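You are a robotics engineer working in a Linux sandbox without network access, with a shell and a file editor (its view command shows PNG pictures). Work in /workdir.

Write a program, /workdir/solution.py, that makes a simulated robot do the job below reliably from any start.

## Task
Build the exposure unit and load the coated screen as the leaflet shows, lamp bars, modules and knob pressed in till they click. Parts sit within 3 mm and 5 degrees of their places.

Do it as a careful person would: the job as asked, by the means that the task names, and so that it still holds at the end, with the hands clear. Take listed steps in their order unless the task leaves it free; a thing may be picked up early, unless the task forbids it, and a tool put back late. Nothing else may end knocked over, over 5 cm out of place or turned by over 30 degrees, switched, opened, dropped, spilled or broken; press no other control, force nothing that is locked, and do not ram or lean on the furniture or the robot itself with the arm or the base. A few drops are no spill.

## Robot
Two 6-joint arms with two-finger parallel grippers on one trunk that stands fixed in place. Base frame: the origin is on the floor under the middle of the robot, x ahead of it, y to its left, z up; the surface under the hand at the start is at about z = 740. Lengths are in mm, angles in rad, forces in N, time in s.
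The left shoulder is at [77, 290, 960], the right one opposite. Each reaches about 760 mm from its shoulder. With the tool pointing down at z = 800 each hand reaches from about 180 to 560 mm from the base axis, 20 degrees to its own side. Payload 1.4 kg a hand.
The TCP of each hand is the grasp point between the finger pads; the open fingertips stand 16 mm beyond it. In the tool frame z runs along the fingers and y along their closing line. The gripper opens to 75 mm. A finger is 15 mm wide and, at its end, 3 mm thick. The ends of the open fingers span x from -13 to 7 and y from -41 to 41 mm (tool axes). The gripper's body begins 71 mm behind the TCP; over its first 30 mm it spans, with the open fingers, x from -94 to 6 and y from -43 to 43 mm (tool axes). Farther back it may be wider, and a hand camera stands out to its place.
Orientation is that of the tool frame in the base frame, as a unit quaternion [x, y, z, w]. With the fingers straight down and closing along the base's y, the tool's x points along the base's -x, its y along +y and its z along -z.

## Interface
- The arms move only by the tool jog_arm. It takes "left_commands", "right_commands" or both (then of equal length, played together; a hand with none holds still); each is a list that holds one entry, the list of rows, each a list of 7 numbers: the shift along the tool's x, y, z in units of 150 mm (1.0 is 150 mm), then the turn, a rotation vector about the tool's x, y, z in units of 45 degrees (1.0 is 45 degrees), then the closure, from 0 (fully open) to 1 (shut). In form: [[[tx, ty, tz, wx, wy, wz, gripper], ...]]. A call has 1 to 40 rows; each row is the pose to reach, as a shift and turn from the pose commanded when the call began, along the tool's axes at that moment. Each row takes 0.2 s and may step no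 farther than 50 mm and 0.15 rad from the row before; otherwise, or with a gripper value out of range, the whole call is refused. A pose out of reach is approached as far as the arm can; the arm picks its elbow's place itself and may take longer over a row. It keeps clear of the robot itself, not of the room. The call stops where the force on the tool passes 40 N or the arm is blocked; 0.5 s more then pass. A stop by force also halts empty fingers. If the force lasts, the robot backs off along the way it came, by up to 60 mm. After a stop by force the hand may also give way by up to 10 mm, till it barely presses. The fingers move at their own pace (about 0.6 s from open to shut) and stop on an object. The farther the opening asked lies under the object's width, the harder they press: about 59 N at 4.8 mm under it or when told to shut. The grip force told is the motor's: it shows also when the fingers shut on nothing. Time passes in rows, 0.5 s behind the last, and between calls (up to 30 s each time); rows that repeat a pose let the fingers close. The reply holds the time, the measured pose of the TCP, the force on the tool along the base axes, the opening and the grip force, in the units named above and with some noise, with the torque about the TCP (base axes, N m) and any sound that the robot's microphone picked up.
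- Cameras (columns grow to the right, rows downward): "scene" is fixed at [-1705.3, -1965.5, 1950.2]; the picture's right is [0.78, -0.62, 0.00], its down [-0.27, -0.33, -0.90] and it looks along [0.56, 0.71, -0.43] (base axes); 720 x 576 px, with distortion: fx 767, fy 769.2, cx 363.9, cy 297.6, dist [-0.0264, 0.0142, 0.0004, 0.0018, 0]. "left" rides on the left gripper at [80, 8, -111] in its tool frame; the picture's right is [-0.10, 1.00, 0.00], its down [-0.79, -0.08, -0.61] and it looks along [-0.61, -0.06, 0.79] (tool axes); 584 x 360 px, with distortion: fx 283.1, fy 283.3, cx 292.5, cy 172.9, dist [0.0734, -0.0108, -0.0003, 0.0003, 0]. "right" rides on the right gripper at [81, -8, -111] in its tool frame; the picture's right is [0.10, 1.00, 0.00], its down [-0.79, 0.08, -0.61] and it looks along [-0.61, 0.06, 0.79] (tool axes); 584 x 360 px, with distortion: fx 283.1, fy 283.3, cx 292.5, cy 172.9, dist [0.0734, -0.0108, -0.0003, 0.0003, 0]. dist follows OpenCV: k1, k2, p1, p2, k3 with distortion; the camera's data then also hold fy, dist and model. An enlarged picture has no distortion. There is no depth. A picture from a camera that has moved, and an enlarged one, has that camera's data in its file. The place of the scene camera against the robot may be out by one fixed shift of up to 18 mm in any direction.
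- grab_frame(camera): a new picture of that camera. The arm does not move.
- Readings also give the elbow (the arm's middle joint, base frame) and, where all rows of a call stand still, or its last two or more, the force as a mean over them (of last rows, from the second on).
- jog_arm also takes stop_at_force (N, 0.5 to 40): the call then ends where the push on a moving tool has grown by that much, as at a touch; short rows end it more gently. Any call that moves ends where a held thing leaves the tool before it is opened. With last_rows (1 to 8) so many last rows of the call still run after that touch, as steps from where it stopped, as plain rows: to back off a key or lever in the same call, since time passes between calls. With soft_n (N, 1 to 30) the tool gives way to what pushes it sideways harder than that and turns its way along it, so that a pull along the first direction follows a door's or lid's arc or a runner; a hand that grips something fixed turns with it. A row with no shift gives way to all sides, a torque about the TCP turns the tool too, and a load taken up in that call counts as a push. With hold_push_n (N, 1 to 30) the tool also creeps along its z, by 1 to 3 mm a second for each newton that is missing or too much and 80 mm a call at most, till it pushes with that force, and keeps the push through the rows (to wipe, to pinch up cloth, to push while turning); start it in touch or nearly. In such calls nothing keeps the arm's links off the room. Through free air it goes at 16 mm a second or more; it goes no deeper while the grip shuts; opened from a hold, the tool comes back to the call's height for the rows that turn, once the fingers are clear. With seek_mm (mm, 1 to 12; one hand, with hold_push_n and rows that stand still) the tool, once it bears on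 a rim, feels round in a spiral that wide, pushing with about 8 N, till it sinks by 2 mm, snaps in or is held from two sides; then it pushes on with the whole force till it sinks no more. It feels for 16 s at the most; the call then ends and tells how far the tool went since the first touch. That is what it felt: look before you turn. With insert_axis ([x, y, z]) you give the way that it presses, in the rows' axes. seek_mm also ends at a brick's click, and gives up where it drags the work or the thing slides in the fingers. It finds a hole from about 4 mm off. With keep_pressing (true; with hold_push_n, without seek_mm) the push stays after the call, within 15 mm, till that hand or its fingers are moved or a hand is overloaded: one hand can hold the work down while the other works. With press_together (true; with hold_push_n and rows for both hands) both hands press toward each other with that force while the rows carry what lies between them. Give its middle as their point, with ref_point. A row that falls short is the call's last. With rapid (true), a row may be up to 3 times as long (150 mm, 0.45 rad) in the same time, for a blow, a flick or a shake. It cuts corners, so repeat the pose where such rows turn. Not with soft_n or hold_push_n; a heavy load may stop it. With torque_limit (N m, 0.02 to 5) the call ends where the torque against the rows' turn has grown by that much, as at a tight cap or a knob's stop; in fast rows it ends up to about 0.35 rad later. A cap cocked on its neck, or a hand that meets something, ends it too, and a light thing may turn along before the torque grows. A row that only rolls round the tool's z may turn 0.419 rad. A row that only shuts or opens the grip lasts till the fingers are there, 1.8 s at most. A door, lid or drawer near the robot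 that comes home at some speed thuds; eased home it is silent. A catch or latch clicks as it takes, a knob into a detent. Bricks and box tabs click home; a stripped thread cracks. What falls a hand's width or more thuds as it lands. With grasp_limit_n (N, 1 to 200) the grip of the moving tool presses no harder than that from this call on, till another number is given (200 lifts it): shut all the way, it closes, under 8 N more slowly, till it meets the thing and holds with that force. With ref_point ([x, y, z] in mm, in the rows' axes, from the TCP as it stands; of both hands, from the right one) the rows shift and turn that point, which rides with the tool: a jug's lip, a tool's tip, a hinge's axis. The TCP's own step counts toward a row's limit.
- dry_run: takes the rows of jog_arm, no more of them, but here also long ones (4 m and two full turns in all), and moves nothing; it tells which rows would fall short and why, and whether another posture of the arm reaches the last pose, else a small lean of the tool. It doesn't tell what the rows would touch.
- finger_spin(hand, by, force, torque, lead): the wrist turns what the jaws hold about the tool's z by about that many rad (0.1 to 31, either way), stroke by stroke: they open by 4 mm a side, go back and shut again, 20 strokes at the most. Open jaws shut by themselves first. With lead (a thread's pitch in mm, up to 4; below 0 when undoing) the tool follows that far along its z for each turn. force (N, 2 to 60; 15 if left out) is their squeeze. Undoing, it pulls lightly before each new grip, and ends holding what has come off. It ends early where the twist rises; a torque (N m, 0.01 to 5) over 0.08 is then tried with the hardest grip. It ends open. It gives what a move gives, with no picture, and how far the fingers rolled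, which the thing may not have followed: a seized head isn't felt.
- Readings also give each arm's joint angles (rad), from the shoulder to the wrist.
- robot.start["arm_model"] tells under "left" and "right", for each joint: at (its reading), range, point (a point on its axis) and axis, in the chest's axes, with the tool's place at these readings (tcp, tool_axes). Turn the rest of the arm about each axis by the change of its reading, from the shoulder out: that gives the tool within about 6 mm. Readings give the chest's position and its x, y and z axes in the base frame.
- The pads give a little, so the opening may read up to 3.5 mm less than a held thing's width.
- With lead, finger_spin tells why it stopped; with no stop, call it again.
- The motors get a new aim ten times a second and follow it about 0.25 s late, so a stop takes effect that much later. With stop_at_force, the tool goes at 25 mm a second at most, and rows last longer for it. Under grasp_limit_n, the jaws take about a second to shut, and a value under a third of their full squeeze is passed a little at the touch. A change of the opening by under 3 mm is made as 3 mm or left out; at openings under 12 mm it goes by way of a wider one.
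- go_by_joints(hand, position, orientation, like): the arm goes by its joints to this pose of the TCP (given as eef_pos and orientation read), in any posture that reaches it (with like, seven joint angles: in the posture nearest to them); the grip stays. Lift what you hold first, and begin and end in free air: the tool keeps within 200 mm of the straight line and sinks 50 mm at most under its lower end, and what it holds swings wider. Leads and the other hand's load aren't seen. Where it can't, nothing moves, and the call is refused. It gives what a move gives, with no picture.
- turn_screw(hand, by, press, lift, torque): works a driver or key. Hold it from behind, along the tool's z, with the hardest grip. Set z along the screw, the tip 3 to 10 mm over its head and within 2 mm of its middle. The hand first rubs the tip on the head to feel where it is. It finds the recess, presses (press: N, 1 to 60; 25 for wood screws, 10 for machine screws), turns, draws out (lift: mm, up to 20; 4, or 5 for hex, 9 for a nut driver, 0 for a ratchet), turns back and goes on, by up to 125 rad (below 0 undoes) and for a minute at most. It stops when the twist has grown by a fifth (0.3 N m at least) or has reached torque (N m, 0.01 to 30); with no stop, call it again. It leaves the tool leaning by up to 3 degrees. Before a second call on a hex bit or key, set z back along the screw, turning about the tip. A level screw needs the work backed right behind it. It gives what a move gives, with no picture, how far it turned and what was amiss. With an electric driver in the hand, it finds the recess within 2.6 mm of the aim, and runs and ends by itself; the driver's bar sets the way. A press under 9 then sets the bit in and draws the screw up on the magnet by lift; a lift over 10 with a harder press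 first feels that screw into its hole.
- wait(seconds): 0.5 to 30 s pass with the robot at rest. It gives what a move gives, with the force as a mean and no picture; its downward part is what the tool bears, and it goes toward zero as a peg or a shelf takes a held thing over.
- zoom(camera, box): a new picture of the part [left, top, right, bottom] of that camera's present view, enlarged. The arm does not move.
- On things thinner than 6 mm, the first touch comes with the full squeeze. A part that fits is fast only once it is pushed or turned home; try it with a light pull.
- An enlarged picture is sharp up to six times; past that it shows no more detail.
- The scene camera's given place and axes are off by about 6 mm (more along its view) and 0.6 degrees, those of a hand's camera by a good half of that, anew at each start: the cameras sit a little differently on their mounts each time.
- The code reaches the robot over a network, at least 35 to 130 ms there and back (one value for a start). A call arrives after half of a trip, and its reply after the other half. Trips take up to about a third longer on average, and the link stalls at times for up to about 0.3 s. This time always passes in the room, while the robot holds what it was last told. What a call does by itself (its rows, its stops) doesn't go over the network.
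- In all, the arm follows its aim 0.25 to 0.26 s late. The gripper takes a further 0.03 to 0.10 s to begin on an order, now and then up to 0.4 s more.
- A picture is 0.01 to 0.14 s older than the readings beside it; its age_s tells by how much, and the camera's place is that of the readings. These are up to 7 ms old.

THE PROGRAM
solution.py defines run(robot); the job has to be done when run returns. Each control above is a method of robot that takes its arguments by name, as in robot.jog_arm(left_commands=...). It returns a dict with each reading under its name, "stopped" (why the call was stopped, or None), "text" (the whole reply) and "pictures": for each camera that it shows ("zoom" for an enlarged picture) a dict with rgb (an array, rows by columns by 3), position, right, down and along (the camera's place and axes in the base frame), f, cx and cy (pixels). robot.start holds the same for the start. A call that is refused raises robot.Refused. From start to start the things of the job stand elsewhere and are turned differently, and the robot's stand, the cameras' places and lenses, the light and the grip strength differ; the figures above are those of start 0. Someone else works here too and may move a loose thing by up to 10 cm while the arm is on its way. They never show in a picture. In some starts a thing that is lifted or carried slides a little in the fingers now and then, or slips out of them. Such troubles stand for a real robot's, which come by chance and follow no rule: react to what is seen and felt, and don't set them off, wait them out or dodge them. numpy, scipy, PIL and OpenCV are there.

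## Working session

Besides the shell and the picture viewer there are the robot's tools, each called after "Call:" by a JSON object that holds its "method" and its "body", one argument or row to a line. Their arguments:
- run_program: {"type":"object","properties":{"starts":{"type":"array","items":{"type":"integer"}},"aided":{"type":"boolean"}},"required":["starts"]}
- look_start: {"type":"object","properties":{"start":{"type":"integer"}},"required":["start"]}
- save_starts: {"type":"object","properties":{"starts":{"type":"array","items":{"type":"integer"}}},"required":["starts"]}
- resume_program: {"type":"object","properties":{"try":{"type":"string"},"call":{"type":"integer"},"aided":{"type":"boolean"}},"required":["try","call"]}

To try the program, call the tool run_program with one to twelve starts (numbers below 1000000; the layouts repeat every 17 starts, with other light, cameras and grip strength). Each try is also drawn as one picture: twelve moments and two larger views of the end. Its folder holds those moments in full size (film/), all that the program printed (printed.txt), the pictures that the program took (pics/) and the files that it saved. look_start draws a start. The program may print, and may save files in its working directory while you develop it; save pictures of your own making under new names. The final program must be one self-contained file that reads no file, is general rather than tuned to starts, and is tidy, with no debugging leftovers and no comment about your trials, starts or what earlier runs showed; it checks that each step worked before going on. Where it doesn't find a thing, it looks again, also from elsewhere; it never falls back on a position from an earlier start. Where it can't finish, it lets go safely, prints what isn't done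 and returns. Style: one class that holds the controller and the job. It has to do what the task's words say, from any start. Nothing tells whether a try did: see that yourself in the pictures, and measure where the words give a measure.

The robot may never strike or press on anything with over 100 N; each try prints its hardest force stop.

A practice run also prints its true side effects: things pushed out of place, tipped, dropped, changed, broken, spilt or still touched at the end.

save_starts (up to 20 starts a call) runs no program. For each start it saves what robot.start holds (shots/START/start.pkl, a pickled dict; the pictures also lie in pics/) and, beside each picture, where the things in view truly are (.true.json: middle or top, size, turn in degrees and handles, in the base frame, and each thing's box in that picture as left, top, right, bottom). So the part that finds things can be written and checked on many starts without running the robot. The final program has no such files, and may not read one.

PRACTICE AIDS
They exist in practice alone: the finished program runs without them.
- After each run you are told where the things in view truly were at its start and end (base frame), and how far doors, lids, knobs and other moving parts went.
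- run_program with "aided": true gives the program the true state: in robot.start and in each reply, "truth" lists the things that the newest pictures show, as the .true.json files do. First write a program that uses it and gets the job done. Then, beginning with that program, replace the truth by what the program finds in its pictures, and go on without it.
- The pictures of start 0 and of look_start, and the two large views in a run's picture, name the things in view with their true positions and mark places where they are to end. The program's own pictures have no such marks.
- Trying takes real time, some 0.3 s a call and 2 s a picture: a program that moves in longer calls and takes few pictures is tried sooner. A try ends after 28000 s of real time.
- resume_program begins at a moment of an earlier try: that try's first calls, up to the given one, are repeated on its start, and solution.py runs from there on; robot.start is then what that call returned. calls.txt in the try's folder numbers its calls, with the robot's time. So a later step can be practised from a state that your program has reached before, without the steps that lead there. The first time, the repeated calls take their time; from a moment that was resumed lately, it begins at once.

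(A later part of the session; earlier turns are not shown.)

View /workdir/m.png

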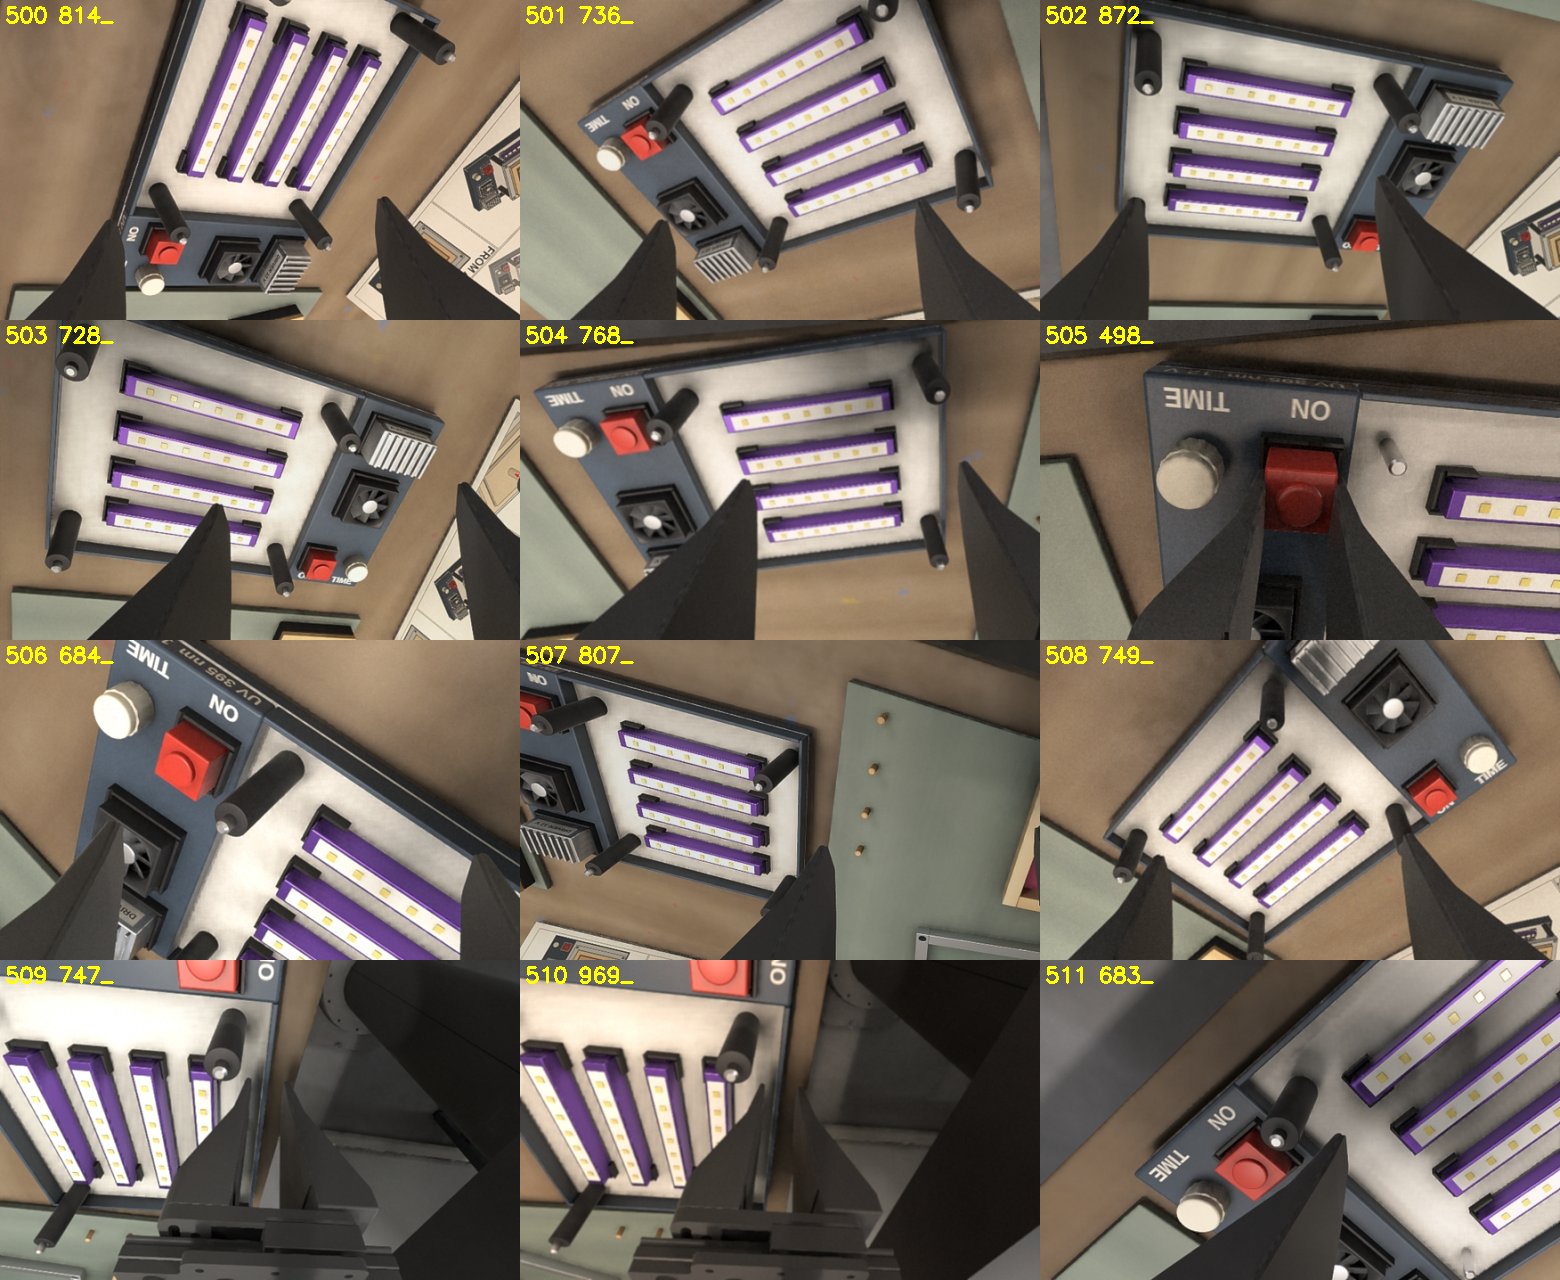

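View /workdir/m1.png

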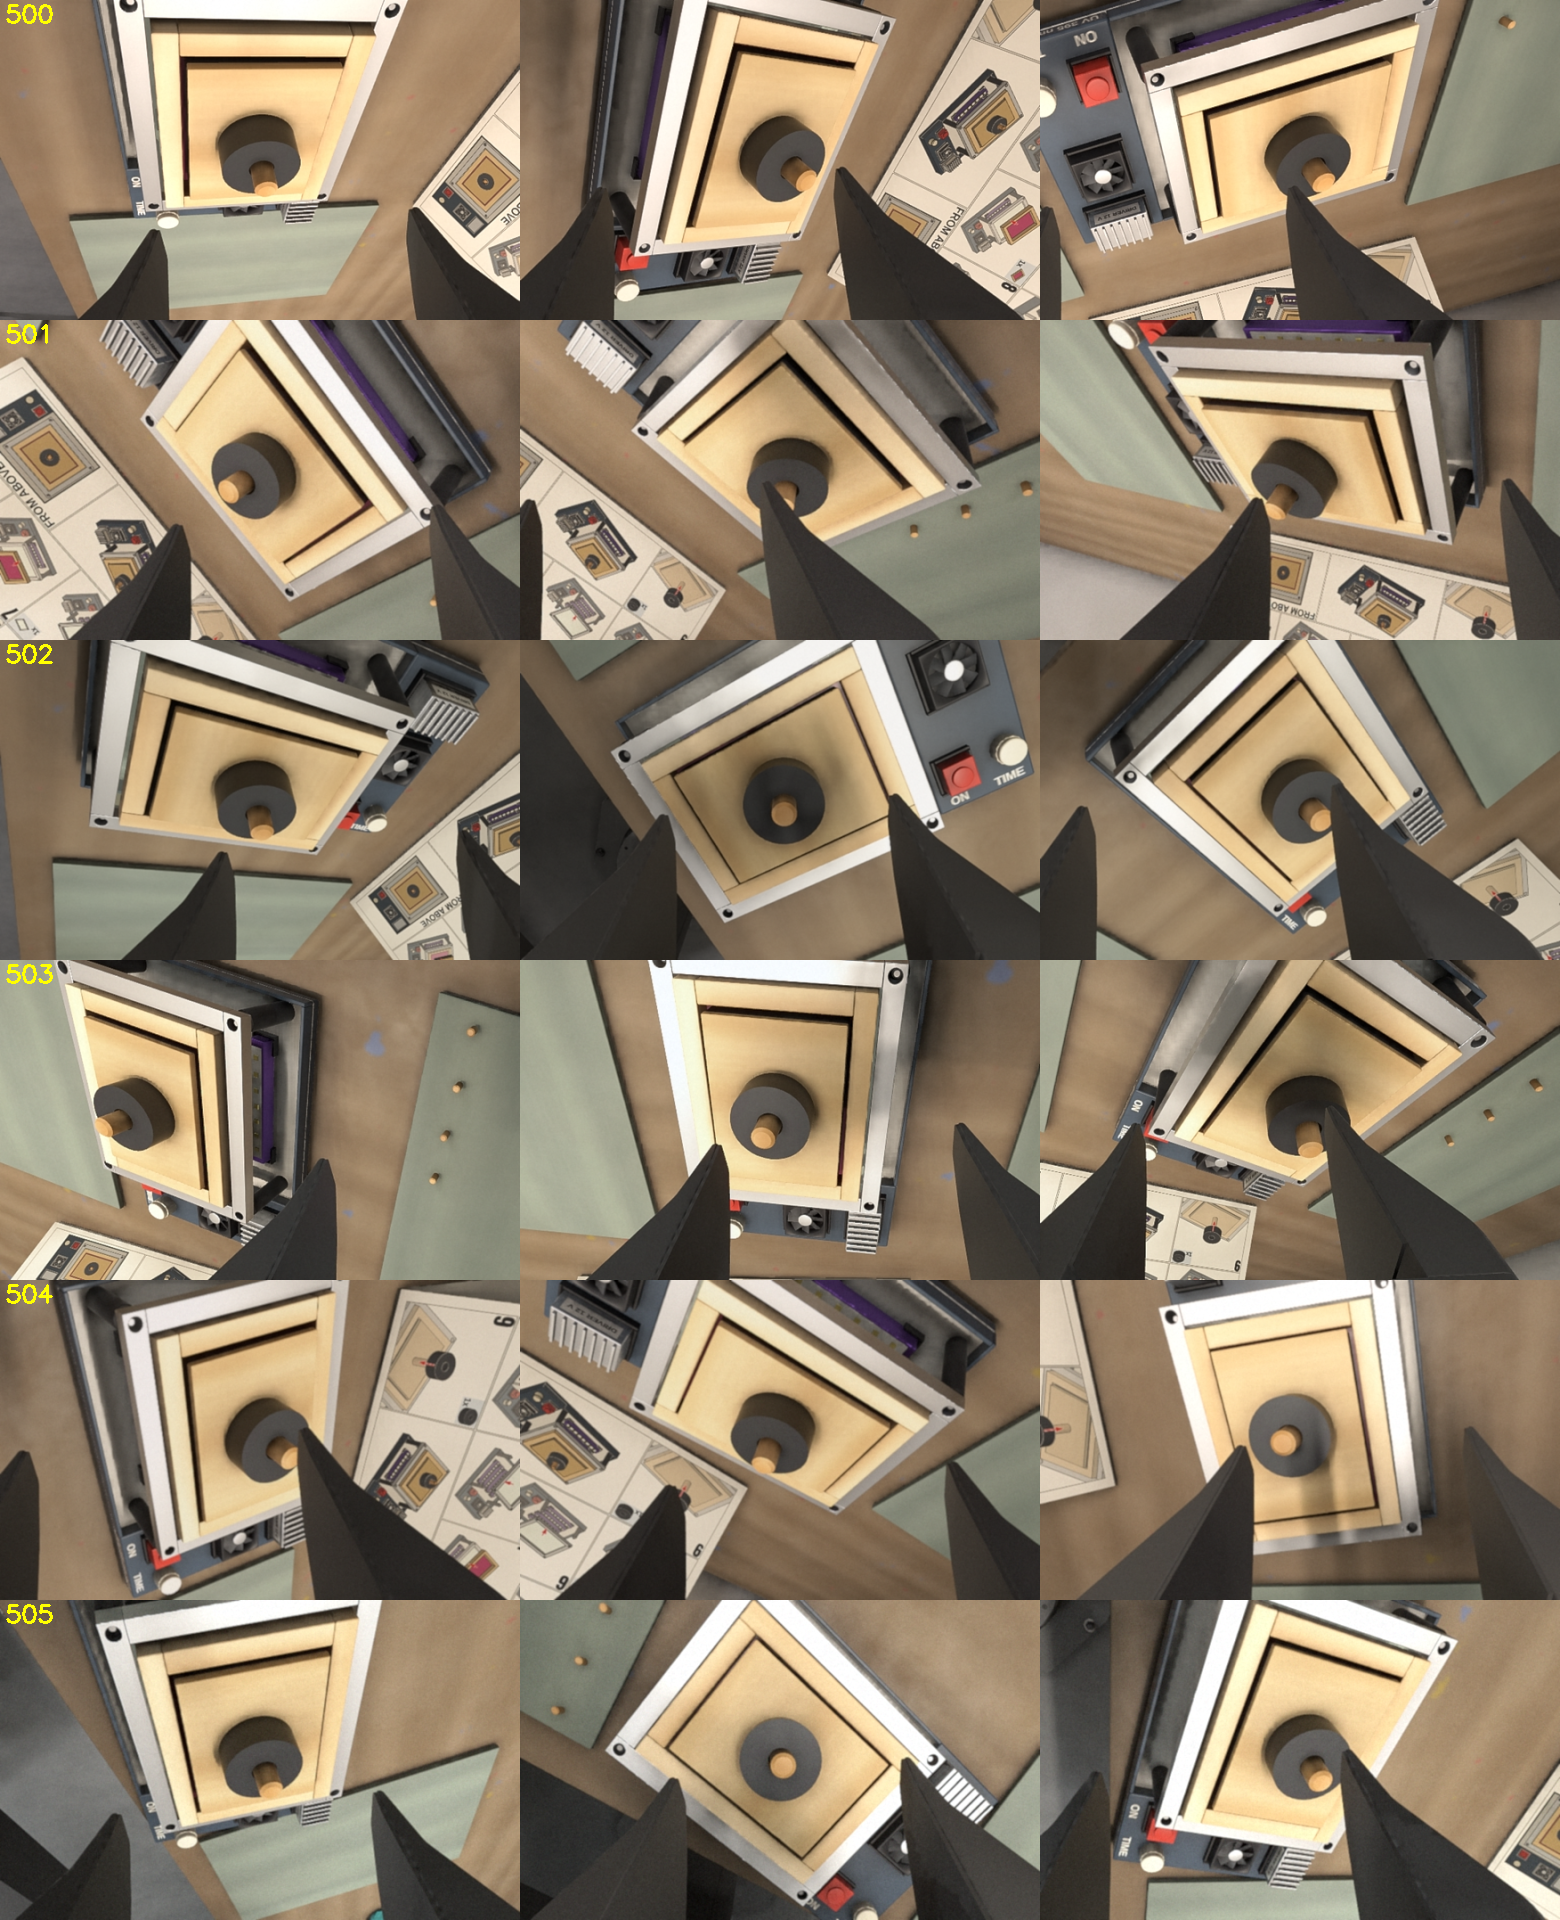

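View /workdir/m2.png

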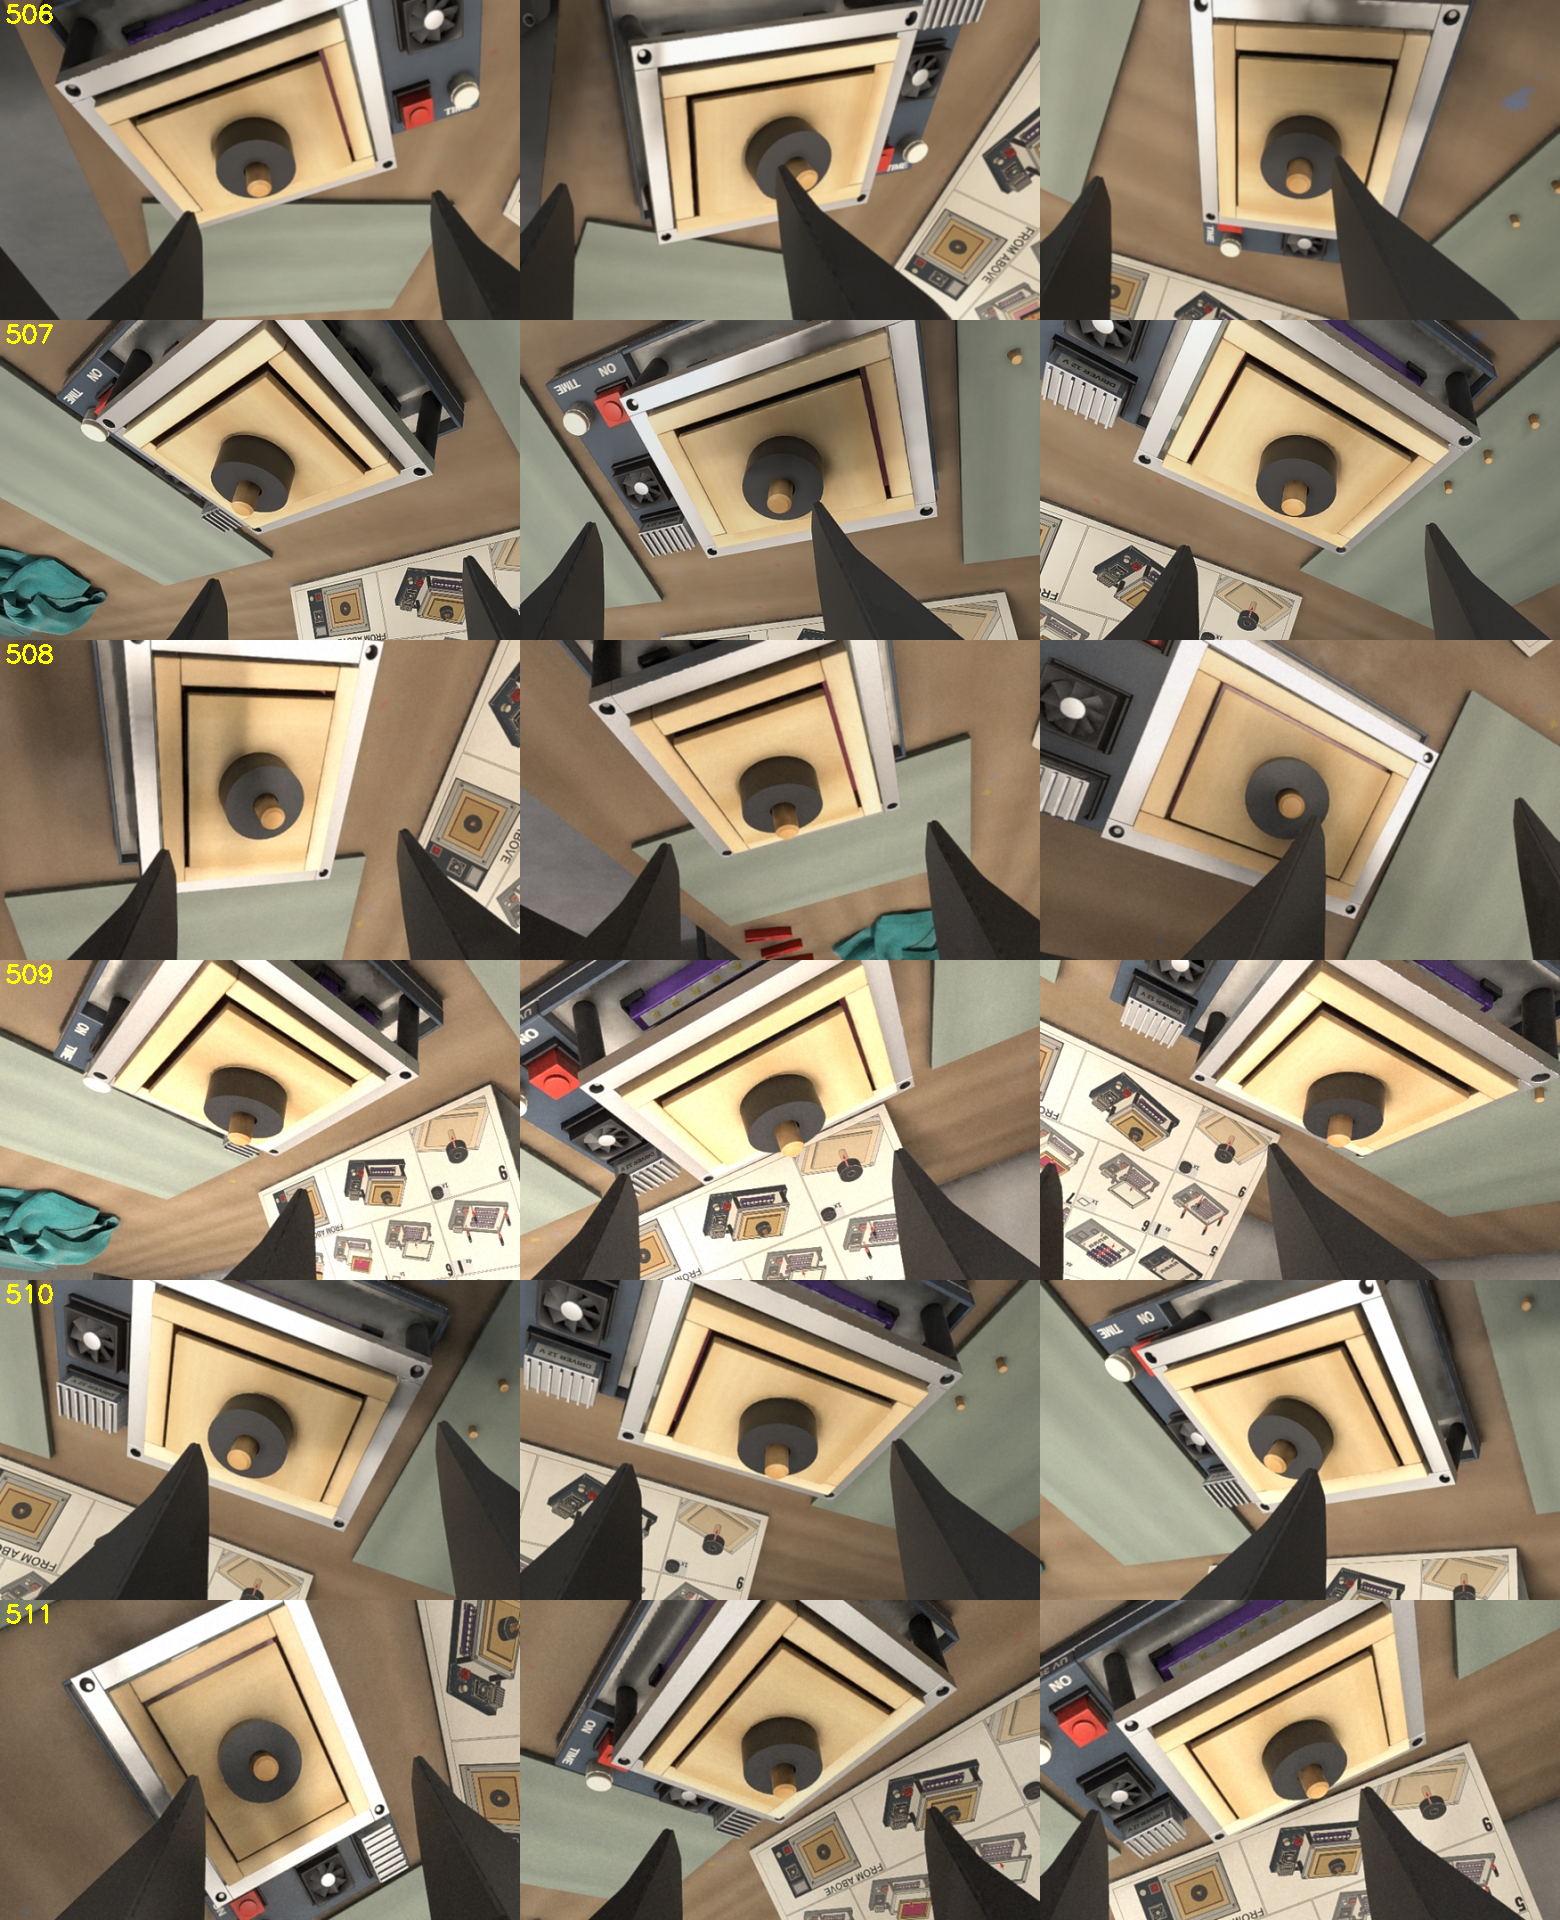

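```bash
cd /workdir && grep -n -v "jog_arm$\|zoom$" runs/059_start503/calls.txt | head -20; grep -n -v "jog_arm$\|zoom$" runs/059_start511/calls.txt | head; cat raw.py; cat slips.py | head -20
```

```text
465:465 847.0 s go_by_joints
239:239 512.6 s go_by_joints
"""raw.py RUN first last step [cols] [scale]: pictures of a clean run by call number"""
import sys,glob,cv2,numpy as np
d=f'/workdir/runs/{sys.argv[1]}';a,b,st=map(int,sys.argv[2:5]);cols=int(sys.argv[5]) if len(sys.argv)>5 else 6;sc=float(sys.argv[6]) if len(sys.argv)>6 else 2.6/cols
calls=[int(l.split()[0]) for l in open(d+'/calls.txt') if 'zoom' in l];fs=sorted(glob.glob(d+'/pics/*zoom.png'),key=lambda f:int(f.split('/')[-1].split('_')[0]))
print(len(calls),len(fs));ims=[]
for n,f in [(n,f) for n,f in zip(calls,fs) if a<=n<=b][::st]:
    im=cv2.resize(cv2.imread(f),None,fx=sc,fy=sc,interpolation=cv2.INTER_AREA);cv2.putText(im,str(n),(3,12),0,.45,(0,255,255),1);ims.append(im)
h=max(i.shape[0] for i in ims);w=max(i.shape[1] for i in ims);M=np.zeros((-(-len(ims)//cols)*h,min(cols,len(ims))*w,3),np.uint8)
for k,i in enumerate(ims):M[k//cols*h:k//cols*h+i.shape[0],k%cols*w:k%cols*w+i.shape[1]]=i
cv2.imwrite('/workdir/m.png',M)
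import glob,re,numpy as np
for f in sorted(glob.glob('runs/0[2-5]*_start*/log.txt')):
    if int(f[5:8])<25: continue
    L=open(f).read().split('\n'); kind=None
    for i,l in enumerate(L):
        m=re.match(r'\d+ plan (\w+) [\d.]+ (.*)',l)
        if m: kind=m[1]; plan=m[2]
        if 'SETBACK' in l and 'left the tool' in l:
            b=next((x for x in L[i:i+4] if ' bear ' in x),'')
            p=re.search(r'\[([-\d. ]+)\]',b)
            ins=next((x for x in L[i:i+60] if f'inspect {kind}' in x and float(x.split()[3])>.7),'')
            t=re.search(r'\[([-\d. ]+)\] y\S+ T(\S+)',ins)
            P=np.array(p[1].split()[:3],float) if p else np.zeros(3); Q=np.array(t[1].split(),float) if t else np.zeros(3)
            print(f[5:-8].replace('_start',' '),kind,l.split()[3],'row',re.search(r'row (\d+)',l)[1],P.round().astype(int),'d',(Q-P)[:2].round().astype(int) if t else None,'T',t[2] if t else '')
```

```bash
cd /workdir && sed -n 440,466p runs/059_start503/calls.txt | tr '\n' ';'; python3 raw.py 059_start503 425 475 1 5 0.52
```

```text
440 812.8 s jog_arm;441 812.9 s zoom;442 815.1 s jog_arm;443 815.2 s zoom;444 817.3 s jog_arm;445 817.5 s zoom;446 819.8 s jog_arm;447 819.9 s zoom;448 822.3 s jog_arm;449 822.4 s zoom;450 824.5 s jog_arm;451 826.4 s jog_arm;452 827.8 s jog_arm;453 827.9 s zoom;454 829.1 s jog_arm;455 830.5 s jog_arm;456 831.9 s jog_arm;457 833.4 s jog_arm;458 834.8 s jog_arm;459 835.8 s jog_arm;460 836.9 s jog_arm;461 838.7 s jog_arm;462 840.3 s jog_arm;463 844.7 s jog_arm;464 846.1 s jog_arm;465 847.0 s go_by_joints;466 850.9 s jog_arm;271 271
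```

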